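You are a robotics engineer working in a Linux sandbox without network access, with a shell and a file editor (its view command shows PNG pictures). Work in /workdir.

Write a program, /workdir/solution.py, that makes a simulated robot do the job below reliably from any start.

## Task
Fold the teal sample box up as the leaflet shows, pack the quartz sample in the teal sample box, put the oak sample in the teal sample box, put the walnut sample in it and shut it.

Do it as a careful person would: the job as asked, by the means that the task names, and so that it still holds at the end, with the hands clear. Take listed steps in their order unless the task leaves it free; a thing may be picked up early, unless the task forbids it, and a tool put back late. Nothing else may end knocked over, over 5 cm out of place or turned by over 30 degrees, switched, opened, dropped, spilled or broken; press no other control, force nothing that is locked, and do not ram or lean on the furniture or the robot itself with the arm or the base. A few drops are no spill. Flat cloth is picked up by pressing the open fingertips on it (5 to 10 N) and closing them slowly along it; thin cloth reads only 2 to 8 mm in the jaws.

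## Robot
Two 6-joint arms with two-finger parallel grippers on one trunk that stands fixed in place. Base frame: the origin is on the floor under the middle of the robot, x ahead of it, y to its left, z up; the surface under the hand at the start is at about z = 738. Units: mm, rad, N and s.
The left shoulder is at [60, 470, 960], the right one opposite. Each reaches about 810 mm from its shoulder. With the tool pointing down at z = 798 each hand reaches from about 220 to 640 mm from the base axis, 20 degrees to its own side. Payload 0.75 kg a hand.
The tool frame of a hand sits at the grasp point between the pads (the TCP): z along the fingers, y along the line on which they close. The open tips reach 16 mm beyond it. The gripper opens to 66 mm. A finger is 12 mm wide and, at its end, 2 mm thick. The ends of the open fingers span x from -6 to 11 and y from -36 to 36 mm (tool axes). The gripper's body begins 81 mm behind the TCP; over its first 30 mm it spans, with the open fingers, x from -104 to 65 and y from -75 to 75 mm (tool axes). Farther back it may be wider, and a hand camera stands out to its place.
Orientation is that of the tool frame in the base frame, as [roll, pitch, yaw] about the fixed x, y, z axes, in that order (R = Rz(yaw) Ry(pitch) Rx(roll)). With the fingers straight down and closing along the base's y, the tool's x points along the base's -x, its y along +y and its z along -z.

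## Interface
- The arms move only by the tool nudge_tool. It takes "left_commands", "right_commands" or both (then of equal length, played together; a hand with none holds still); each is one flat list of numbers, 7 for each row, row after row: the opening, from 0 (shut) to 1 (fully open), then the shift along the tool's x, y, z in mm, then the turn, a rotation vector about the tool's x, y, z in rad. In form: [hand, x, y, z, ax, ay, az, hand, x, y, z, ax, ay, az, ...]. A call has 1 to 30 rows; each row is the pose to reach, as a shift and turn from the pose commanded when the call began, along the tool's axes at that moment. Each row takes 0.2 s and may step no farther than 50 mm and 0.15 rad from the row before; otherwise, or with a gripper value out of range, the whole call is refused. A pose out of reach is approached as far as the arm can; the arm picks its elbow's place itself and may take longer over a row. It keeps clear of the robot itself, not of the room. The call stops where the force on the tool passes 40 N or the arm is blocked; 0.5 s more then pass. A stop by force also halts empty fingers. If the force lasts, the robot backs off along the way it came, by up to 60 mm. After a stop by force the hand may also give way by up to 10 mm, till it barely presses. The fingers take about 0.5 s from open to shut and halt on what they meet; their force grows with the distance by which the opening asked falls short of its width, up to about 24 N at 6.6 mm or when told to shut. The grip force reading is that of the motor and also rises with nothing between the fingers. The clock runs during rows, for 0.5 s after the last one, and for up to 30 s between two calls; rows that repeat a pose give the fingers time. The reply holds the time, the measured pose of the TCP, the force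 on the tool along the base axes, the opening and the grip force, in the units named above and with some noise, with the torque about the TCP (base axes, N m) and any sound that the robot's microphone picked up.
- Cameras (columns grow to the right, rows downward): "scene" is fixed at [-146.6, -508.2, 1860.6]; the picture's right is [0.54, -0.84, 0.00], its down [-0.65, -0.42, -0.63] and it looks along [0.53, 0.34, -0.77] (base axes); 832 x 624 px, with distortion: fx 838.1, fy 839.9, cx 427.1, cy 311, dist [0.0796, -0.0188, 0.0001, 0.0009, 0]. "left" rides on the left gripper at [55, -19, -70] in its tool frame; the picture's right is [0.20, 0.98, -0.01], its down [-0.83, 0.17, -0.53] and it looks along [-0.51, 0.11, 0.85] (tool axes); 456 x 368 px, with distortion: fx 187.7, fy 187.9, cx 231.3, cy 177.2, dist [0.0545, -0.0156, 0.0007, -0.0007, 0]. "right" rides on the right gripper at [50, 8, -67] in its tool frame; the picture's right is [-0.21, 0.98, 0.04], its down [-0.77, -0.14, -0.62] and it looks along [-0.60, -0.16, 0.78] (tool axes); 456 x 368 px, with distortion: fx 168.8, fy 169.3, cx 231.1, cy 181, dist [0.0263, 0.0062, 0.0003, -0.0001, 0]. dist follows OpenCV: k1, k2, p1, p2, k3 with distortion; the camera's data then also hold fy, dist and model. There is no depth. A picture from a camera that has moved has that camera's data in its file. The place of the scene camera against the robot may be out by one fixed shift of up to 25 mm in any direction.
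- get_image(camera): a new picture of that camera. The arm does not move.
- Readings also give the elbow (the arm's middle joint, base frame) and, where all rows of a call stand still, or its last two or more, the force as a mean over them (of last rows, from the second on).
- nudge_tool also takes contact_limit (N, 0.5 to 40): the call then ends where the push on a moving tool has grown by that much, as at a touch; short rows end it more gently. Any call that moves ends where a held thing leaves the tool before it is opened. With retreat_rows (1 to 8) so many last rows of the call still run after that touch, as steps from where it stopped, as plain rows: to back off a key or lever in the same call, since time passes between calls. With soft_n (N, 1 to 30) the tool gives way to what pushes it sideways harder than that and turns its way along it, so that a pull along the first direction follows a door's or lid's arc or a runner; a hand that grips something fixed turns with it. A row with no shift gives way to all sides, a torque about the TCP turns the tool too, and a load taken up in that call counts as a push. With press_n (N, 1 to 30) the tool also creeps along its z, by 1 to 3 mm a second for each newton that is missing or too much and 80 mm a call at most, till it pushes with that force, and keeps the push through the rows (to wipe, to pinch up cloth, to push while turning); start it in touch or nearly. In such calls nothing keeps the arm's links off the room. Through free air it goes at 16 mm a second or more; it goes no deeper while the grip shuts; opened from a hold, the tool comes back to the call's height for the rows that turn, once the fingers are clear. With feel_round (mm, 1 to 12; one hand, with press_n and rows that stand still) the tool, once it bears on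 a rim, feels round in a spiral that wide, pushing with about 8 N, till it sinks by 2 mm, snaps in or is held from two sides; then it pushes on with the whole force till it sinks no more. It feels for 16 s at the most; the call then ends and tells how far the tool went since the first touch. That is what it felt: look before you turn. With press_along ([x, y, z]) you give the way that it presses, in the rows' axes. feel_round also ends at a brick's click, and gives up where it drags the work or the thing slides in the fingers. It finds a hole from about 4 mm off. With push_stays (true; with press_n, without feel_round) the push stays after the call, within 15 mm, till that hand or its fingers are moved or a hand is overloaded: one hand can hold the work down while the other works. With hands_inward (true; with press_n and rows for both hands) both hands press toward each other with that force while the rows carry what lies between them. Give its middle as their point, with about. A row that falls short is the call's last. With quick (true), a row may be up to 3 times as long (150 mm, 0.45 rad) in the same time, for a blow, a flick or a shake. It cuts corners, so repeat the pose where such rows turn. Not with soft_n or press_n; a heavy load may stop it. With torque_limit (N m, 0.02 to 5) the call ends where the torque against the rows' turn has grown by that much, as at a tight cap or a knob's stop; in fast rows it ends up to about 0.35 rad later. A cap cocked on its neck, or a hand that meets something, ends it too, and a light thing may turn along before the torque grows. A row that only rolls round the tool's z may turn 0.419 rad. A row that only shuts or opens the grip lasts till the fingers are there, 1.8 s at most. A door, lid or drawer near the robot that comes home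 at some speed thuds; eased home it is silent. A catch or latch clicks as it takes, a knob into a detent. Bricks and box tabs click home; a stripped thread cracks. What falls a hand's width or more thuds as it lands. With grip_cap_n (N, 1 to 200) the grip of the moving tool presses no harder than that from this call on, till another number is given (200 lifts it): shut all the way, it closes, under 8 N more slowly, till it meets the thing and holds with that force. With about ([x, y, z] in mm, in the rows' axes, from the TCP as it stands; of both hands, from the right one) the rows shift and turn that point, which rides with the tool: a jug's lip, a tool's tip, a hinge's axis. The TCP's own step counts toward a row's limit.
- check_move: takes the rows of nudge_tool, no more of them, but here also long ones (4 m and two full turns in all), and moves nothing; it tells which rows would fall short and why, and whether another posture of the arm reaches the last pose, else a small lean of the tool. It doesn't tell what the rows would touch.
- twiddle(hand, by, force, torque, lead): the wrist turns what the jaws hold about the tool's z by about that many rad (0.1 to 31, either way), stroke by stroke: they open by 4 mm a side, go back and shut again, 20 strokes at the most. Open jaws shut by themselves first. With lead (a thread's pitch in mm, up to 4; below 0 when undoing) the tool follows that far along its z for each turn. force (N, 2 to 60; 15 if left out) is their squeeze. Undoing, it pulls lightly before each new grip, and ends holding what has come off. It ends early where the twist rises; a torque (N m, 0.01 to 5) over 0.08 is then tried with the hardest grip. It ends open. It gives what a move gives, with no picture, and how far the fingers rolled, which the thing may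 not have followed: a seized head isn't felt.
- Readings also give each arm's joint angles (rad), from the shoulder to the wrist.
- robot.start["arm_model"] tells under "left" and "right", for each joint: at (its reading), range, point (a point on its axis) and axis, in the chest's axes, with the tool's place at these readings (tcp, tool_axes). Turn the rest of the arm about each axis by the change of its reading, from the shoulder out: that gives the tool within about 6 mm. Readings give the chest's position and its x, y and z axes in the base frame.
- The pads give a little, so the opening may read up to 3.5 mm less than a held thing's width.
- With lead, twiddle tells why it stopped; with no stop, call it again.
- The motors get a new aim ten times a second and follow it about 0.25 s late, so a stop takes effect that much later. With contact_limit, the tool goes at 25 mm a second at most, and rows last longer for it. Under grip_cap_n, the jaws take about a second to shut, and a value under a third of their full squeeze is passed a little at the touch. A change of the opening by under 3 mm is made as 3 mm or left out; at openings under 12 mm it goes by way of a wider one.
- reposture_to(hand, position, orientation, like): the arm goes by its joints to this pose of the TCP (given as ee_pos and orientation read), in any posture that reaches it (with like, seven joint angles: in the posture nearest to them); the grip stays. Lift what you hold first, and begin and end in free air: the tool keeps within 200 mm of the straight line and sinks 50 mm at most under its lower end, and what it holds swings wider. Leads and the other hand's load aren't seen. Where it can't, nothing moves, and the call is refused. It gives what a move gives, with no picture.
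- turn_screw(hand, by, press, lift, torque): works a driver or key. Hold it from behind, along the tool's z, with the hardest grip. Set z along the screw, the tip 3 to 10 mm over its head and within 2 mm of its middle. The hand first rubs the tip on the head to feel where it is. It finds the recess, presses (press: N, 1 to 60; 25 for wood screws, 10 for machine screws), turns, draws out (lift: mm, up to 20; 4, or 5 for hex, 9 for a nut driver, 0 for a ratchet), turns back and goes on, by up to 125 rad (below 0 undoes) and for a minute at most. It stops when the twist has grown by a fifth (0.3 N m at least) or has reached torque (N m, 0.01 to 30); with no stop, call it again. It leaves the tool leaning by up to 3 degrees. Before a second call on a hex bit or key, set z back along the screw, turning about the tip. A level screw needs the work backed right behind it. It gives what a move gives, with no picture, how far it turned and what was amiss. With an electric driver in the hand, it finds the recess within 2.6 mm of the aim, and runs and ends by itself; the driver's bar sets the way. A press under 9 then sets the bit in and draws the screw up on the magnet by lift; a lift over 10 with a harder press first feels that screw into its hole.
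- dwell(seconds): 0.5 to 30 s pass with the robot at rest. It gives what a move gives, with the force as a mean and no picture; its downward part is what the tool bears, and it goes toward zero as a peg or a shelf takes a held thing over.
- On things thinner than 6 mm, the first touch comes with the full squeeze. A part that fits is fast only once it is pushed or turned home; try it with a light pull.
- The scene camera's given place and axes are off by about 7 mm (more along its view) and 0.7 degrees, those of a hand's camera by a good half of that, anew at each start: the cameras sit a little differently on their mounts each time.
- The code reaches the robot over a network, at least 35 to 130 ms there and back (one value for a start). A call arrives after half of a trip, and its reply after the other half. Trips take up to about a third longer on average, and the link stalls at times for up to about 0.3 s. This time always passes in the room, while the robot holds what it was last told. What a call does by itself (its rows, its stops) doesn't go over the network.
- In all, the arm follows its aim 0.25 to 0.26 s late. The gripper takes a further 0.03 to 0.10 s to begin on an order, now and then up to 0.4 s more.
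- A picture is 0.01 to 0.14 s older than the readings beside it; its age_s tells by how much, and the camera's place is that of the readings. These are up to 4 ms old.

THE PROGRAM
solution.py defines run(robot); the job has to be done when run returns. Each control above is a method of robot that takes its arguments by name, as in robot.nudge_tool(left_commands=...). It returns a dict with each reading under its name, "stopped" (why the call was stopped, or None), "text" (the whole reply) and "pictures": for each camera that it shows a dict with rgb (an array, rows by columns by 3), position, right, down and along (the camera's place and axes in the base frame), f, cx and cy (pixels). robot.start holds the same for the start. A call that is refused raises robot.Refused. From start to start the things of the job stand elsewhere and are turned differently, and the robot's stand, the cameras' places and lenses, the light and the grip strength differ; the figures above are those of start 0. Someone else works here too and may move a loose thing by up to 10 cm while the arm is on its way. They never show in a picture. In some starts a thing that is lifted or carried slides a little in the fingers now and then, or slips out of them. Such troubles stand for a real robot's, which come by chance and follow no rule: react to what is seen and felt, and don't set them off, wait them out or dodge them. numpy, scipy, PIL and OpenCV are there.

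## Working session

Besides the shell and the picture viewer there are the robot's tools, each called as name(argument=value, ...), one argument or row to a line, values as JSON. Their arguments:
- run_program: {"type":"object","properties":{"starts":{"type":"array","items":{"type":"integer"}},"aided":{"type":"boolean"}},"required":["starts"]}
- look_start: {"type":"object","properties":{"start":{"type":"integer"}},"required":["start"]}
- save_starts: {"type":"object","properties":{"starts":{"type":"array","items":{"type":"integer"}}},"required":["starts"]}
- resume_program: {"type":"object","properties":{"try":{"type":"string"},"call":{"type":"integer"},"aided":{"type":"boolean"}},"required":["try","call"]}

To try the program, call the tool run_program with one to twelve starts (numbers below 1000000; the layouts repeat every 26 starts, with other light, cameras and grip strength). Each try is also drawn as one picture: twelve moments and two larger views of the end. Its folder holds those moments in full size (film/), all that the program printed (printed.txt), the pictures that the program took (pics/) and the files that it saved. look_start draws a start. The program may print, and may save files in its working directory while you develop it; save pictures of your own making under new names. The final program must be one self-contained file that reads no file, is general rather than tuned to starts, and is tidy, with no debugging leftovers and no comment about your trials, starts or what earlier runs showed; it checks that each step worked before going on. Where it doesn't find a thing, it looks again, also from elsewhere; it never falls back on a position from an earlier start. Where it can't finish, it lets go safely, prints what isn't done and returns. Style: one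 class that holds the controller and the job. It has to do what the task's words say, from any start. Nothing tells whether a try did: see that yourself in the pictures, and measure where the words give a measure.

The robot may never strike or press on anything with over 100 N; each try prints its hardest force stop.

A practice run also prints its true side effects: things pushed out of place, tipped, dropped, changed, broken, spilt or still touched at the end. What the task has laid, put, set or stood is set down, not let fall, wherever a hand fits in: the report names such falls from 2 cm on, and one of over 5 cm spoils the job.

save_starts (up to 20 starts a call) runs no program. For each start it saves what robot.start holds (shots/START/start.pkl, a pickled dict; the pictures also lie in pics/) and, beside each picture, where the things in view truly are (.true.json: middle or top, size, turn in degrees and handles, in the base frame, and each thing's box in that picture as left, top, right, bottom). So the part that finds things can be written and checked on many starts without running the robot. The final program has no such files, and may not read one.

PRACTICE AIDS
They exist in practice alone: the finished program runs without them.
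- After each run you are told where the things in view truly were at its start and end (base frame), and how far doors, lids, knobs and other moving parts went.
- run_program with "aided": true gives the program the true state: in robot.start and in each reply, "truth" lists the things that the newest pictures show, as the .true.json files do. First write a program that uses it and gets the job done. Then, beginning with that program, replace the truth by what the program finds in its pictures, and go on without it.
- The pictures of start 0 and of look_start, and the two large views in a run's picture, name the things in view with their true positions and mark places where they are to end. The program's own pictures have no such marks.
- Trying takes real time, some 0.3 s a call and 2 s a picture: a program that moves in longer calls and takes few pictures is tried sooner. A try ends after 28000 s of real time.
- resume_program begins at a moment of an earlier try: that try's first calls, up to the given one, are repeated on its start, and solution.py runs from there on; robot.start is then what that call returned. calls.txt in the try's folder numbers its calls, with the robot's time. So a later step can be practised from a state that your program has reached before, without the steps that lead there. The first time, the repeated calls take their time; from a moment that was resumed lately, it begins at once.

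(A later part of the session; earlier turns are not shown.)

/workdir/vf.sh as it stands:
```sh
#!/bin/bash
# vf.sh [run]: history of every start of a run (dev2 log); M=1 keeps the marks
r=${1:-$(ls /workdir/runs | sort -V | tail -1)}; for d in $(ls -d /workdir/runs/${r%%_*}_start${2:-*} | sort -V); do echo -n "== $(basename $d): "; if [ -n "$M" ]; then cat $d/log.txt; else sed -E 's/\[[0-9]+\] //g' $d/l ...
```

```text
truly, at the start (base frame, mm): teal sample box middle [460.0, -36.0, 739.0], turned 7.0 degrees; quartz sample middle [502.0, -336.0, 748.0], turned 19.0 degrees; teal sample box inside top [460.0, -34.0, 741.0], turned 7.0 degrees; oak sample middle [687.0, -310.0, 748.0], turned -41.0 degrees; walnut sample middle [656.0, -417.0, 748.0], turned -167.0 degrees; teal sample box left back ear middle [330.0, 72.0, 739.0], turned to 0.0 degrees (shut 90.0, open 0.0); teal sample box back wall middle [446.0, 86.0, 739.0], turned to -0.0 degrees (shut 90.0, open 0.0); teal sample box left side middle [343.0, -49.0, 739.0], turned to 0.0 degrees (shut 90.0, open 0.0); teal sample box left lid wing middle [326.0, 193.0, 739.0], turned to 0.0 degrees (shut 90.0, open 0.0); teal sample box lid middle [433.0, 202.0, 739.0], turned to 0.0 degrees (shut 90.0, open 0.0); teal sample box right back ear middle [562.0, 99.0, 739.0], turned to 0.0 degrees (shut 90.0, open 0.0); teal sample box inner wall middle [480.0, -214.0, 739.0], turned to 0.0 degrees (shut 90.0, open 0.0); teal sample box left front ear middle [357.0, -171.0, 739.0], turned to -0.0 degrees (shut 90.0, open 0.0); teal sample box wall top middle [477.0, -186.0, 739.0], turned to -0.0 degrees (shut 90.0, open 0.0); teal sample box right side middle [576.0, -22.0, 739.0], turned to 0.0 degrees (shut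 90.0, open 0.0); teal sample box front wall middle [474.0, -157.0, 739.0], turned to -0.0 degrees (shut 90.0, open 0.0)
truly, at the end (base frame, mm): teal sample box wall top middle [427.0, -190.0, 791.0], turned to 85.2 degrees (shut 90.0, open 0.0); teal sample box front wall middle [427.0, -193.0, 765.0], turned to 89.5 degrees (shut 90.0, open 0.0); teal sample box lid flap middle [427.0, -181.0, 769.0], turned to 87.1 degrees (shut 90.0, open 0.0); teal sample box inner wall middle [427.0, -186.0, 766.0], turned to 94.0 degrees (shut 90.0, open 0.0); teal sample box left lid wing middle [344.0, -90.0, 770.0], turned to 91.2 degrees (shut 90.0, open 0.0); teal sample box left side middle [339.0, -93.0, 765.0], turned to 91.3 degrees (shut 90.0, open 0.0); teal sample box lid middle [430.0, -89.0, 790.0], turned to 92.6 degrees (shut 90.0, open 0.0); teal sample box right side middle [522.0, -99.0, 765.0], turned to 90.1 degrees (shut 90.0, open 0.0); teal sample box back wall middle [433.0, 1.0, 765.0], turned to 87.5 degrees (shut 90.0, open 0.0)
truly, parts that move: teal sample box left back ear turns from 90 (shut) to 0 (open) degrees: 0 at the start, -67.2 to 165.3 on the way, 89.5 at the end; teal sample box back wall turns from 90 (shut) to 0 (open) degrees: -0 at the start, -2.4 to 90.5 on the way, 87.5 at the end; teal sample box left side turns from 90 (shut) to 0 (open) degrees: 0 at the start, 0 to 157.7 on the way, 91.3 at the end; teal sample box left lid wing turns from 90 (shut) to 0 (open) degrees: 0 at the start, 0 to 171.1 on the way, 91.2 at the end; teal sample box lid turns from 90 (shut) to 0 (open) degrees: 0 at the start, -1.6 to 92.6 on the way, 92.6 at the end; teal sample box right back ear turns from 90 (shut) to 0 (open) degrees: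 0 at the start, -64.9 to 172 on the way, 89.5 at the end; teal sample box inner wall turns from 90 (shut) to 0 (open) degrees: 0 at the start, -1.6 to 110.5 on the way, 94 at the end; teal sample box left front ear turns from 90 (shut) to 0 (open) degrees: -0 at the start, -67.2 to 172 on the way, 89.6 at the end

start 207: the program ran to its end; ended at 1170 s after 709 calls; force stops 1, the hardest at 40 N; side effects: none; picture: runs/101_start207/film.png
truly, at the start (base frame, mm): teal sample box middle [439.0, 56.0, 747.0], turned -18.0 degrees; quartz sample middle [383.0, -232.0, 756.0], turned 164.0 degrees; teal sample box inside top [439.0, 58.0, 749.0], turned -18.0 degrees; oak sample middle [526.0, -358.0, 756.0], turned 161.0 degrees; walnut sample middle [362.0, -317.0, 756.0], turned -45.0 degrees; teal sample box left front ear middle [289.0, -23.0, 747.0], turned to -0.0 degrees (shut 90.0, open 0.0); teal sample box left side middle [328.0, 93.0, 747.0], turned to 0.0 degrees (shut 90.0, open 0.0); teal sample box front wall middle [400.0, -60.0, 747.0], turned to -0.0 degrees (shut 90.0, open 0.0); teal sample box wall top middle [391.0, -87.0, 747.0], turned to -0.0 degrees (shut 90.0, open 0.0); teal sample box inner wall middle [382.0, -114.0, 747.0], turned to 0.0 degrees (shut 90.0, open 0.0); teal sample box left back ear middle [366.0, 209.0, 747.0], turned to 0.0 degrees (shut 90.0, open 0.0); teal sample box right front ear middle [511.0, -97.0, 747.0], turned to -0.0 degrees (shut 90.0, open 0.0); teal sample box back wall middle [477.0, 172.0, 747.0], turned to -0.0 degrees (shut 90.0, open 0.0); teal sample box right side middle [550.0, 19.0, 747.0], turned to 0.0 degrees (shut 90.0, open 0.0); teal sample box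 right back ear middle [588.0, 135.0, 747.0], turned to 0.0 degrees (shut 90.0, open 0.0)
truly, at the end (base frame, mm): teal sample box inside top [422.0, -102.0, 749.0], turned 0.0 degrees; teal sample box wall top middle [422.0, -197.0, 799.0], turned to 84.5 degrees (shut 90.0, open 0.0); teal sample box front wall middle [422.0, -201.0, 773.0], turned to 89.5 degrees (shut 90.0, open 0.0); teal sample box lid flap middle [422.0, -189.0, 777.0], turned to 87.1 degrees (shut 90.0, open 0.0); teal sample box inner wall middle [422.0, -194.0, 774.0], turned to 94.7 degrees (shut 90.0, open 0.0); teal sample box left lid wing middle [335.0, -100.0, 778.0], turned to 90.4 degrees (shut 90.0, open 0.0); teal sample box left side middle [331.0, -104.0, 773.0], turned to 91.4 degrees (shut 90.0, open 0.0); teal sample box lid middle [422.0, -97.0, 798.0], turned to 92.6 degrees (shut 90.0, open 0.0); teal sample box right side middle [513.0, -104.0, 773.0], turned to 90.6 degrees (shut 90.0, open 0.0); teal sample box back wall middle [422.0, -6.0, 773.0], turned to 87.5 degrees (shut 90.0, open 0.0)
truly, parts that move: teal sample box left front ear turns from 90 (shut) to 0 (open) degrees: -0 at the start, -52.6 to 167.8 on the way, 89.6 at the end; teal sample box left side turns from 90 (shut) to 0 (open) degrees: 0 at the start, 0 to 153.4 on the way, 91.4 at the end; teal sample box front wall turns from 90 (shut) to 0 (open) degrees: -0 at the start, -0 to 90.6 on the way, 89.5 at the end; teal sample box wall top turns from 90 (shut) to 0 (open) degrees: -0 at the start, -0 to 97.8 on the way, 84.5 at the end; teal sample box inner wall turns from 90 (shut) to 0 (open) degrees: 0 at the start, -0.5 to 111.9 on the way, 94.7 at the end; teal sample box left back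 ear turns from 90 (shut) to 0 (open) degrees: 0 at the start, -52.5 to 171.3 on the way, 89.5 at the end; teal sample box right front ear turns from 90 (shut) to 0 (open) degrees: -0 at the start, -58.9 to 171.2 on the way, 89.6 at the end; teal sample box back wall turns from 90 (shut) to 0 (open) degrees: -0 at the start, -5.3 to 90.5 on the way, 87.5 at the end

start 49: the program ran to its end; ended at 1252 s after 716 calls; force stops 0; side effects: none; picture: runs/101_start49/film.png
truly, at the start (base frame, mm): teal sample box middle [448.0, 38.0, 746.0], turned 11.0 degrees; quartz sample middle [577.0, -329.0, 755.0], turned 86.0 degrees; teal sample box inside top [447.0, 40.0, 748.0], turned 11.0 degrees; oak sample middle [552.0, -217.0, 755.0], turned -170.0 degrees; walnut sample middle [403.0, -356.0, 755.0], turned -151.0 degrees; teal sample box left front ear middle [355.0, -104.0, 746.0], turned to -0.0 degrees (shut 90.0, open 0.0); teal sample box inner wall middle [481.0, -138.0, 746.0], turned to 0.0 degrees (shut 90.0, open 0.0); teal sample box left side middle [333.0, 17.0, 746.0], turned to 0.0 degrees (shut 90.0, open 0.0); teal sample box left back ear middle [310.0, 136.0, 746.0], turned to 0.0 degrees (shut 90.0, open 0.0); teal sample box wall top middle [476.0, -110.0, 746.0], turned to -0.0 degrees (shut 90.0, open 0.0); teal sample box front wall middle [470.0, -82.0, 746.0], turned to -0.0 degrees (shut 90.0, open 0.0); teal sample box back wall middle [425.0, 158.0, 746.0], turned to -0.0 degrees (shut 90.0, open 0.0); teal sample box left lid wing middle [297.0, 257.0, 746.0], turned to 0.0 degrees (shut 90.0, open 0.0); teal sample box lid middle [403.0, 273.0, 746.0], turned to 0.0 degrees (shut 90.0, open 0.0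); teal sample box right front ear middle [585.0, -61.0, 746.0], turned to -0.0 degrees (shut 90.0, open 0.0); teal sample box right side middle [563.0, 60.0, 746.0], turned to 0.0 degrees (shut 90.0, open 0.0)
truly, at the end (base frame, mm): teal sample box inside top [424.0, -102.0, 748.0], turned 0.0 degrees; teal sample box wall top middle [423.0, -198.0, 797.0], turned to 93.1 degrees (shut 90.0, open 0.0); teal sample box front wall middle [423.0, -201.0, 772.0], turned to 89.5 degrees (shut 90.0, open 0.0); teal sample box lid flap middle [423.0, -189.0, 774.0], turned to 86.7 degrees (shut 90.0, open 0.0); teal sample box inner wall middle [423.0, -194.0, 772.0], turned to 86.1 degrees (shut 90.0, open 0.0); teal sample box left side middle [333.0, -104.0, 772.0], turned to 91.4 degrees (shut 90.0, open 0.0); teal sample box left lid wing middle [337.0, -100.0, 776.0], turned to 90.0 degrees (shut 90.0, open 0.0); teal sample box lid middle [424.0, -97.0, 796.0], turned to 93.0 degrees (shut 90.0, open 0.0); teal sample box right side middle [515.0, -104.0, 772.0], turned to 91.0 degrees (shut 90.0, open 0.0); teal sample box back wall middle [424.0, -6.0, 772.0], turned to 87.6 degrees (shut 90.0, open 0.0)
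truly, parts that move: teal sample box left front ear turns from 90 (shut) to 0 (open) degrees: -0 at the start, -65.4 to 166.9 on the way, 89.6 at the end; teal sample box inner wall turns from 90 (shut) to 0 (open) degrees: 0 at the start, -0.4 to 112.1 on the way, 86.1 at the end; teal sample box left side turns from 90 (shut) to 0 (open) degrees: 0 at the start, 0 to 157.1 on the way, 91.4 at the end; teal sample box left back ear turns from 90 (shut) to 0 (open) degrees: 0 at the start, -65.4 to 171.9 on the way, 89.6 at the end; teal sample box wall top turns from 90 (shut) to 0 (open) degrees: -0 at the start, -0 to 97.4 on the way, 93.1 at the end; teal sample box front wall turns from 90 (shut) to 0 (open) degrees: -0 at the start, -0 to 90.5 on the way, 89.5 at the end; teal sample box back wall turns from 90 (shut) to 0 (open) degrees: -0 at the start, -6.1 to 90.5 on the way, 87.6 at the end; teal sample box left lid wing turns from 90 (shut) to 0 (open) degrees: 0 at the start, 0 to 167.5 on the way, 90 at the end

start 73: the program ran to its end; ended at 1288 s after 774 calls; force stops 1, the hardest at 40 N; side effects: none; picture: runs/101_start73/film.png
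truly, at the start (base frame, mm): teal sample box middle [501.0, 18.0, 748.0], turned -1.0 degrees; quartz sample middle [572.0, -258.0, 757.0], turned 20.0 degrees; teal sample box inside top [501.0, 19.0, 750.0], turned -1.0 degrees; oak sample middle [403.0, -232.0, 757.0], turned -174.0 degrees; walnut sample middle [474.0, -400.0, 757.0], turned -151.0 degrees; teal sample box left side middle [384.0, 20.0, 748.0], turned to 0.0 degrees (shut 90.0, open 0.0); teal sample box inner wall middle [498.0, -162.0, 748.0], turned to 0.0 degrees (shut 90.0, open 0.0); teal sample box left back ear middle [387.0, 141.0, 748.0], turned to 0.0 degrees (shut 90.0, open 0.0); teal sample box left front ear middle [382.0, -103.0, 748.0], turned to -0.0 degrees (shut 90.0, open 0.0); teal sample box wall top middle [499.0, -134.0, 748.0], turned to -0.0 degrees (shut 90.0, open 0.0); teal sample box front wall middle [499.0, -105.0, 748.0], turned to -0.0 degrees (shut 90.0, open 0.0); teal sample box left lid wing middle [398.0, 262.0, 748.0], turned to 0.0 degrees (shut 90.0, open 0.0); teal sample box back wall middle [504.0, 140.0, 748.0], turned to -0.0 degrees (shut 90.0, open 0.0); teal sample box right front ear middle [616.0, -107.0, 748.0], turned to -0.0 degrees (shut 90.0, open 0.0); teal sample box lid middle [505.0, 257.0, 748.0], turned to 0.0 degrees (shut 90.0, open 0.0)
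truly, at the end (base frame, mm): teal sample box inside top [421.0, -98.0, 750.0], turned -1.0 degrees; teal sample box wall top middle [420.0, -193.0, 800.0], turned to 84.9 degrees (shut 90.0, open 0.0); teal sample box front wall middle [420.0, -196.0, 774.0], turned to 89.5 degrees (shut 90.0, open 0.0); teal sample box inner wall middle [420.0, -189.0, 775.0], turned to 94.3 degrees (shut 90.0, open 0.0); teal sample box lid flap middle [420.0, -185.0, 775.0], turned to 86.5 degrees (shut 90.0, open 0.0); teal sample box left side middle [330.0, -99.0, 774.0], turned to 91.4 degrees (shut 90.0, open 0.0); teal sample box left lid wing middle [334.0, -95.0, 778.0], turned to 90.0 degrees (shut 90.0, open 0.0); teal sample box lid middle [421.0, -93.0, 798.0], turned to 93.3 degrees (shut 90.0, open 0.0); teal sample box right side middle [512.0, -101.0, 774.0], turned to 90.7 degrees (shut 90.0, open 0.0); teal sample box back wall middle [422.0, -2.0, 774.0], turned to 87.6 degrees (shut 90.0, open 0.0)
truly, parts that move: teal sample box left side turns from 90 (shut) to 0 (open) degrees: 0 at the start, 0 to 155.7 on the way, 91.4 at the end; teal sample box inner wall turns from 90 (shut) to 0 (open) degrees: 0 at the start, 0 to 111.6 on the way, 94.3 at the end; teal sample box left back ear turns from 90 (shut) to 0 (open) degrees: 0 at the start, -60.7 to 172 on the way, 90.3 at the end; teal sample box left front ear turns from 90 (shut) to 0 (open) degrees: -0 at the start, -60.7 to 167 on the way, 89.6 at the end; teal sample box wall top turns from 90 (shut) to 0 (open) degrees: -0 at the start, -0 to 97.8 on the way, 84.9 at the end; teal sample box front wall turns from 90 (shut) to 0 (open) degrees: -0 at the start, -0 to 90.5 on the way, 89.5 at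 the end; teal sample box left lid wing turns from 90 (shut) to 0 (open) degrees: 0 at the start, 0 to 171.7 on the way, 90 at the end; teal sample box back wall turns from 90 (shut) to 0 (open) degrees: -0 at the start, -5.1 to 90.6 on the way, 87.6 at the end

start 16: the program ran to its end; ended at 1228 s after 722 calls; force stops 0; side effects: none; picture: runs/101_start16/film.png
truly, at the start (base frame, mm): teal sample box middle [502.0, -64.0, 743.0], turned 7.0 degrees; quartz sample middle [539.0, -488.0, 751.0], turned 2.0 degrees; teal sample box inside top [501.0, -62.0, 744.0], turned 7.0 degrees; oak sample middle [594.0, -328.0, 751.0], turned -125.0 degrees; walnut sample middle [464.0, -345.0, 751.0], turned 20.0 degrees; teal sample box left back ear middle [370.0, 42.0, 743.0], turned to 0.0 degrees (shut 90.0, open 0.0); teal sample box left side middle [385.0, -79.0, 743.0], turned to 0.0 degrees (shut 90.0, open 0.0); teal sample box left lid wing middle [364.0, 163.0, 743.0], turned to 0.0 degrees (shut 90.0, open 0.0); teal sample box back wall middle [486.0, 57.0, 743.0], turned to -0.0 degrees (shut 90.0, open 0.0); teal sample box left front ear middle [401.0, -200.0, 743.0], turned to -0.0 degrees (shut 90.0, open 0.0); teal sample box lid middle [471.0, 173.0, 743.0], turned to 0.0 degrees (shut 90.0, open 0.0); teal sample box front wall middle [517.0, -185.0, 743.0], turned to -0.0 degrees (shut 90.0, open 0.0); teal sample box inner wall middle [524.0, -242.0, 743.0], turned to 0.0 degrees (shut 90.0, open 0.0); teal sample box wall top middle [521.0, -214.0, 743.0], turned to -0.0 degrees (shut 90.0, open 0.0); teal sample box right back ear middle [602.0, 72.0, 743.0], turned to 0.0 degrees (shut 90.0, open 0.0);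 teal sample box right side middle [618.0, -49.0, 743.0], turned to 0.0 degrees (shut 90.0, open 0.0)
truly, at the end (base frame, mm): teal sample box inside top [424.0, -91.0, 744.0], turned 0.0 degrees; teal sample box wall top middle [425.0, -186.0, 794.0], turned to 92.8 degrees (shut 90.0, open 0.0); teal sample box front wall middle [425.0, -190.0, 769.0], turned to 89.5 degrees (shut 90.0, open 0.0); teal sample box lid flap middle [425.0, -178.0, 771.0], turned to 86.7 degrees (shut 90.0, open 0.0); teal sample box inner wall middle [425.0, -183.0, 768.0], turned to 86.4 degrees (shut 90.0, open 0.0); teal sample box left side middle [333.0, -94.0, 769.0], turned to 91.4 degrees (shut 90.0, open 0.0); teal sample box left lid wing middle [337.0, -90.0, 773.0], turned to 89.7 degrees (shut 90.0, open 0.0); teal sample box lid middle [424.0, -86.0, 793.0], turned to 93.1 degrees (shut 90.0, open 0.0); teal sample box right side middle [516.0, -92.0, 769.0], turned to 90.7 degrees (shut 90.0, open 0.0); teal sample box back wall middle [424.0, 5.0, 769.0], turned to 87.6 degrees (shut 90.0, open 0.0)
truly, parts that move: teal sample box left back ear turns from 90 (shut) to 0 (open) degrees: 0 at the start, -69.1 to 172 on the way, 90.2 at the end; teal sample box left side turns from 90 (shut) to 0 (open) degrees: 0 at the start, 0 to 158.2 on the way, 91.4 at the end; teal sample box left lid wing turns from 90 (shut) to 0 (open) degrees: 0 at the start, 0 to 171.6 on the way, 89.7 at the end; teal sample box back wall turns from 90 (shut) to 0 (open) degrees: -0 at the start, -6.4 to 90.6 on the way, 87.6 at the end; teal sample box left front ear turns from 90 (shut) to 0 (open) degrees: -0 at the start, -69.2 to 168.6 on the way, 89.6 at the end; teal sample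 box lid turns from 90 (shut) to 0 (open) degrees: 0 at the start, -1.3 to 93.1 on the way, 93.1 at the end; teal sample box front wall turns from 90 (shut) to 0 (open) degrees: -0 at the start, -0 to 90.5 on the way, 89.5 at the end; teal sample box inner wall turns from 90 (shut) to 0 (open) degrees: 0 at the start, -0.4 to 111.7 on the way, 86.4 at the end

start 290: the program ran to its end; ended at 1320 s after 777 calls; force stops 0; side effects: none; picture: runs/101_start290/film.png
truly, at the start (base frame, mm): teal sample box middle [514.0, -40.0, 750.0], turned 14.0 degrees; quartz sample middle [363.0, -347.0, 758.0], turned 11.0 degrees; teal sample box inside top [513.0, -38.0, 751.0], turned 14.0 degrees; oak sample middle [621.0, -327.0, 758.0], turned 77.0 degrees; walnut sample middle [544.0, -318.0, 758.0], turned 63.0 degrees; teal sample box left back ear middle [371.0, 51.0, 750.0], turned to 0.0 degrees (shut 90.0, open 0.0); teal sample box left side middle [400.0, -67.0, 750.0], turned to 0.0 degrees (shut 90.0, open 0.0); teal sample box left front ear middle [429.0, -186.0, 750.0], turned to -0.0 degrees (shut 90.0, open 0.0); teal sample box left lid wing middle [352.0, 171.0, 750.0], turned to 0.0 degrees (shut 90.0, open 0.0); teal sample box back wall middle [485.0, 79.0, 750.0], turned to -0.0 degrees (shut 90.0, open 0.0); teal sample box inner wall middle [556.0, -214.0, 750.0], turned to 0.0 degrees (shut 90.0, open 0.0); teal sample box wall top middle [549.0, -187.0, 750.0], turned to -0.0 degrees (shut 90.0, open 0.0); teal sample box lid middle [457.0, 193.0, 750.0], turned to 0.0 degrees (shut 90.0, open 0.0); teal sample box front wall middle [543.0, -159.0, 750.0], turned to -0.0 degrees (shut 90.0, open 0.0); teal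 sample box right back ear middle [599.0, 106.0, 750.0], turned to 0.0 degrees (shut 90.0, open 0.0); teal sample box right side middle [628.0, -12.0, 750.0], turned to 0.0 degrees (shut 90.0, open 0.0)
truly, at the end (base frame, mm): teal sample box middle [424.0, -111.0, 750.0], turned -1.0 degrees; teal sample box wall top middle [423.0, -205.0, 801.0], turned to 92.5 degrees (shut 90.0, open 0.0); teal sample box front wall middle [423.0, -208.0, 776.0], turned to 89.5 degrees (shut 90.0, open 0.0); teal sample box lid flap middle [423.0, -197.0, 779.0], turned to 87.0 degrees (shut 90.0, open 0.0); teal sample box inner wall middle [423.0, -201.0, 775.0], turned to 86.7 degrees (shut 90.0, open 0.0); teal sample box left lid wing middle [337.0, -107.0, 780.0], turned to 89.7 degrees (shut 90.0, open 0.0); teal sample box left side middle [333.0, -111.0, 776.0], turned to 91.4 degrees (shut 90.0, open 0.0); teal sample box lid middle [424.0, -104.0, 800.0], turned to 92.7 degrees (shut 90.0, open 0.0); teal sample box right lid wing middle [509.0, -108.0, 780.0], turned to 96.4 degrees (shut 90.0, open 0.0); teal sample box right side middle [515.0, -112.0, 776.0], turned to 90.7 degrees (shut 90.0, open 0.0); teal sample box back wall middle [425.0, -14.0, 776.0], turned to 87.6 degrees (shut 90.0, open 0.0)
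truly, parts that move: teal sample box left back ear turns from 90 (shut) to 0 (open) degrees: 0 at the start, -69.7 to 170.8 on the way, 89.5 at the end; teal sample box left side turns from 90 (shut) to 0 (open) degrees: 0 at the start, 0 to 158.3 on the way, 91.4 at the end; teal sample box left front ear turns from 90 (shut) to 0 (open) degrees: -0 at the start, -69.7 to 166.9 on the way, 89.6 at the end; teal sample box left lid wing turns from 90 (shut) to 0 (open) degrees: 0 at the start, 0 to 165.6 on the way, 89.7 at the end; teal sample box back wall turns from 90 (shut) to 0 (open) degrees: -0 at the start, -7.4 to 90.5 on the way, 87.6 at the end; teal sample box inner wall turns from 90 (shut) to 0 (open) degrees: 0 at the start, -0.3 to 112.7 on the way, 86.7 at the end; teal sample box wall top turns from 90 (shut) to 0 (open) degrees: -0 at the start, -0 to 98.1 on the way, 92.5 at the end; teal sample box lid turns from 90 (shut) to 0 (open) degrees: 0 at the start, -0.1 to 92.7 on the way, 92.7 at the end
```

```bash
cd /workdir && ./vf.sh
```

```text
== 101_start0: cal0.96 cal0.90 to(449,0,0) slidelr cal0.95 poke+20 Ls:88 to(419,0,0) slidelr drag: preRs:7 poke+23 Rs:84 Rs:90 Rfe:88 Lfe:86/89 to(419,0,0) slidelr drag: Lfe:93 poke-0 fw?:0,wt0 poke+2 fw:39/45,wt13/7 (322 left tool) (337 heard: click, click) roll_front:fw90,wt94/90 Rbe:92 Lbe:88 to(415,-105,0) slidelr drag: preRw:4 poke+20 Rw:97 preLw:4/7 edge Lw?:4/7 to(449,-105,-3) slidelr drag: <532 ! fold flat: stopped in row 4 (right hand): the force on the tool passed its limit at 40 N> Lw?:5/11 poke-46 Lw?:44/46 to(415,-105,0) slidelr drag: Lw:97 poke+39 flap:64/60 lift_lid:bw16,0 raise_back:bw31,lid0 : put_inq (709 quartz moved 75) <711 ! put in: no hold on the quartz sample> put_inq?: put_inq slid1/0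 put_inq: put_ino slid-/4 put_ino: put_inw slid-0/-1 put_inw: tuck_lid:bw90/88,100/93,flap64/87 <854 ! The box is folded, packed and shut.> END 854 
== 101_start16: cal0.98 cal0.94 to(419,0,0) slidelr to(419,0,0) slidelr cal0.95 poke+21 Ls:88 preRs:8 poke+18 Rs:84 Rs:90 Rfe:89 Lfe:89 poke+4 fw:39/45,wt12/6 (261 left tool) (266 heard: click, click) roll_front:fw91,wt90 to(419,0,0) slidelr drag: Rbe:92 Lbe:87 Lbe:94 to(415,-105,0) slidelr drag: preRw:4 poke+17 Rw:96 preLw:3/7 poke-43 Lw?:42 Lw:96 poke+34 flap:62/59 lift_lid:bw16,0 raise_back:bw32,lid0 : put_inq slid1/2 put_inq: put_ino slid-/-0 put_ino: put_inw slid-2/-0 put_inw: tuck_lid:bw91/88,104/93,flap62/87 <722 ! The box is folded, packed and shut.> END 722 
== 101_start19: cal0.87 cal0.93 to(419,0,0) slidelr to(419,0,0) slidelr cal0.95 poke+29 Ls:90 preRs:8 poke+23 Rs:83 Rs:90 Rfe:90 Lfe:86 poke+3 fw:35/45,wt15/6 (269 heard: click, click) roll_front:fw90,wt84/90 Rbe:92 Lbe:90 to(415,-105,0) slidelr drag: preRw:4 poke+20 Rw:95 preLw:1/6 poke-43 Lw?:42 Lw:96 poke+27 flap:60 lift_lid:bw13/17,5/-0 raise_back:bw31,lid2 : put_inq slid-1/-2 put_inq: put_ino slid-/1 put_ino: put_inw slid-2/-1 put_inw: tuck_lid:bw90,104/93,flap60/87 <684 ! The box is folded, packed and shut.> END 684 
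== 101_start35: cal0.99 cal0.99 to(419,0,0) slidelr cal0.98 poke+14 Ls:89 preRs:8 poke+21 Rs:83 Rs:90 Rfe:90 Lfe:87 poke+3 fw:42/45,wt10/7 (249 heard: click, click) roll_front:fw90,wt92 Rbe:91 Lbe:90 to(415,-105,0) slidelr drag: preRw:2/5 poke+17 Rw:95 preLw:3/6 poke-42 Lw?:40 Lw:96 poke+28 flap:56 lift_lid:bw12/17,4/-0,Lw96/90 raise_back:bw32,lid1 : put_inq slid-0/0 put_inq: put_ino slid1/0 put_ino: put_inw slid0/-0 put_inw: tuck_lid:bw88,99/93,flap56/87 <665 ! The box is folded, packed and shut.> END 665 
== 101_start49: cal1.00 cal0.99 parko slid-1/1 to(424,0,0) slidelr cal0.99 poke+25 Ls:89 to(419,0,0) slidelr drag: preRs:7 poke+18 Rs:86 Rs:91 Rfe:87 Lfe:88 poke+4 fw:32/45,wt16/6 (279 heard: click, click) roll_front:fw90,wt93/90 Rbe:92 Lbe:91 to(415,-105,0) slidelr drag: preRw:4 poke+18 Rw:97 preLw:0/6 to(415,-105,0) slidelr drag: poke-41 Lw?:38/41 Lw:96 poke+30 flap:56 lift_lid:bw17,0 raise_back:bw24/30,lid10/3 : put_inq slid0/0 put_inq: put_ino slid-1/-1 put_ino: put_inw slid-2/-1 put_inw: tuck_lid:bw91/88,104/93,flap56/87 <716 ! The box is folded, packed and shut.> END 716 
== 101_start73: cal0.95 cal0.96 parko slid-1/-1 to(449,10,0) slidelr cal0.97 poke-31 Ls?:31 to(419,0,0) slidelr drag: Ls:88 preRs:6 poke+22 Rs:83 Rs:89 Rfe:88 Lfe:87 poke+6 fw:37/45,wt13/6 to(419,0,0) slidelr drag: (313 left tool) (319 heard: click, click) roll_front:fw90,wt92 Rbe:93 Lbe:87 Lbe:94 to(415,-105,0) slidelr <401 ! drag: stopped in row 7 (left hand): the force on the tool passed its limit at 40 N> drag?: to(415,-105,0) slidelr drag: preRw:1/5 poke+16 Rw:98 preLw:2/6 poke-42 Lw?:40/42 Lw:98/95 poke+28 flap:62/58 lift_lid:bw16,1,Lw98/90 raise_back:bw33/30,lid0/3 : put_inq slid2/3 put_inq: put_ino slid-4/-1 put_ino: put_inw slid1/-0 put_inw: tuck_lid:bw87,100/93,flap62/86,X+3 <774 ! The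 box is folded, packed and shut.> END 774 
== 101_start207: cal0.99 cal0.98 parkq slid0/-2 to(419,0,0) slidelr to(419,0,0) slidelr cal0.99 poke+24 Ls:87 preRs:11 Rs:82 Rs:89 Rfe:90 Lfe:88 poke+3 fw:44,wt9 (273 heard: click, click) roll_front:fw92,wt92/90 Rbe:92 Lbe:90 to(415,-105,0) slidelr <338 ! drag: stopped in row 7 (left hand): the force on the tool passed its limit at 40 N> drag?: to(415,-105,0) slidelr drag: preRw:3 poke+20 Rw:98 preLw:2/6 poke-42 Lw?:40 Lw:93 poke+26 flap:58 lift_lid:bw14,2 raise_back:bw32,lid0 : put_inq slid-1/-0 put_inq: put_ino slid-0/1 put_ino: put_inw slid-1/-2 put_inw: tuck_lid:bw85,99/93,flap58/87,X+3 <709 ! The box is folded, packed and shut.> END 709 
== 101_start227: cal0.97 cal0.96 parko slid4/-0 parkw slid-0/-1 parkq slid-3/2 to(419,0,0) slidelr (61 walnut moved 97) parkw slid-1/-1 to(419,0,0) slidelr cal0.98 poke+22 Ls:88 preRs:6/9 poke+18 Rs:84 Rs:90 Rfe:86 Lfe:87 poke+3 fw:44,wt9 (327 heard: click, click) roll_front:fw90,wt93/90 to(419,0,0) slidelr drag: Rbe:92 Lbe:85 Lbe:95 to(415,-105,0) slidelr drag: preRw:4 poke+20 Rw:97 preLw:2/6 poke-41 Lw?:37/41 Lw:94 poke+25 flap:56 lift_lid:bw14/17,1/-2 raise_back:bw28/30,lid7/3 : put_inq slid-1/-0 put_inq: put_ino slid-/0 put_ino: put_inw slid1/2 put_inw: tuck_lid:bw87,100/92,flap56/87 <780 ! The box is folded, packed and shut.> END 780 
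== 101_start244: cal0.93 cal0.96 parkw slid2/2 to(419,0,0) slidelr to(419,0,0) slidelr cal0.97 poke+27 Ls:88 preRs:10 Rs:84 Rs:90 Rfe:89 Lfe:86 Lfe:92 poke+3 fw:40/45,wt10/6 (292 heard: click, click) roll_front:fw92/90,wt80/90 Rbe:91 Lbe:89 to(415,-105,0) slidelr drag: preRw:4 poke+19 Rw:96 preLw:4 poke-42 Lw?:40 Lw:94 poke+23 flap:56 lift_lid:bw16,1 raise_back:bw32,lid0 : put_inq slid-1/-0 put_inq: put_ino slid-1/1 put_ino: put_inw slid3/-0 put_inw: tuck_lid:bw88,104/93,flap56/87 <711 ! The box is folded, packed and shut.> END 711 
== 101_start246: cal0.99 cal0.95 parkq slid-1/-0 to(424,0,6) slidelr parkw (55 left tool) <56 ! park: stopped in row 1 (right hand): the held thing left the tool> to(424,0,6) slidelr to(424,0,6) slidelr cal0.93 poke+26 Ls:89 preRs:7 poke+13 Rs:84 Rs:90 Rfe:87 Lfe:86 Lfe:92 to(419,0,6) slidelr drag: poke-0 fw?:0,wt0 poke+4 fw:48/45,wt5 (368 left tool) (374 heard: click, click) roll_front:fw89,wt82/90 Rbe:92 Lbe:91 to(426,-104,6) slidelr drag: preRw:5 to(426,-104,6) slidelr drag: poke+23 Rw:98 preLw:4 poke-40 Lw?:38 Lw:95 poke+28 flap:56 lift_lid:bw17,1 raise_back:bw28,lid5/1 : put_inq slid-1/-0 put_inq: put_ino slid-1/-0 put_ino: put_inw slid5/1 put_inw: put_inw slid-1/1 put_inw: tuck_lid:bw91/88,107/93,flap56/87 <833 ! The box is folded, packed and shut.> END 833 
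== 101_start247: cal0.97 cal0.98 parkw slid1/3 parkq slid0/1 parko slid-/-1 to(419,0,0) slidelr to(419,0,0) slidelr cal0.96 poke+26 Ls:88 preRs:6/9 poke+19 Rs:84 Rs:90 Rfe:88 Lfe:90 poke+3 fw:36/45,wt13/6 (307 heard: click, click) roll_front:fw91,wt94/90 Rbe:92 Lbe:86 to(419,0,0) slidelr drag: Lbe:93 to(415,-105,0) slidelr drag: preRw:2 poke+20 Rw:96 to(415,-105,0) slidelr drag: preLw:3/6 poke-42 Lw?:38/42 Lw:95 poke+33 flap:60 lift_lid:bw15,2 raise_back:bw24/30,lid9/2 : put_inq slid1/1 put_inq: put_ino slid-/-1 put_ino: put_inw slid2/2 put_inw: tuck_lid:bw94/88,99/93,flap60/87 <782 ! The box is folded, packed and shut.> END 782 
== 101_start290: cal0.90 cal0.93 to(474,-15,3) slidelr cal0.95 to(469,0,0) slidelr drag: poke-27 Ls?:28 to(419,0,0) slidelr drag: Ls:89 preRs:6/10 poke+22 Rs:84 Rs:90 Rfe:90 Lfe:87 poke+4 fw:36/45,wt15/6 (303 heard: click, click) roll_front:fw90,wt88 Rbe:92 to(419,0,0) slidelr drag: Lbe:92 to(415,-105,0) slidelr drag: preRw:4 poke+20 Rw:98 to(460,-120,0) slidelr drag: preLw:4 poke-41 Lw?:39 to(415,-105,0) slidelr drag: Lw:92 poke+39 flap:56 lift_lid:bw16,0 raise_back:bw32,lid0 : put_inq slid2/1 put_inq: put_ino slid-1/0 put_ino: put_inw slid-1/-1 put_inw: tuck_lid:bw89,98/93,flap56/87 <777 ! The box is folded, packed and shut.> END 777 
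```

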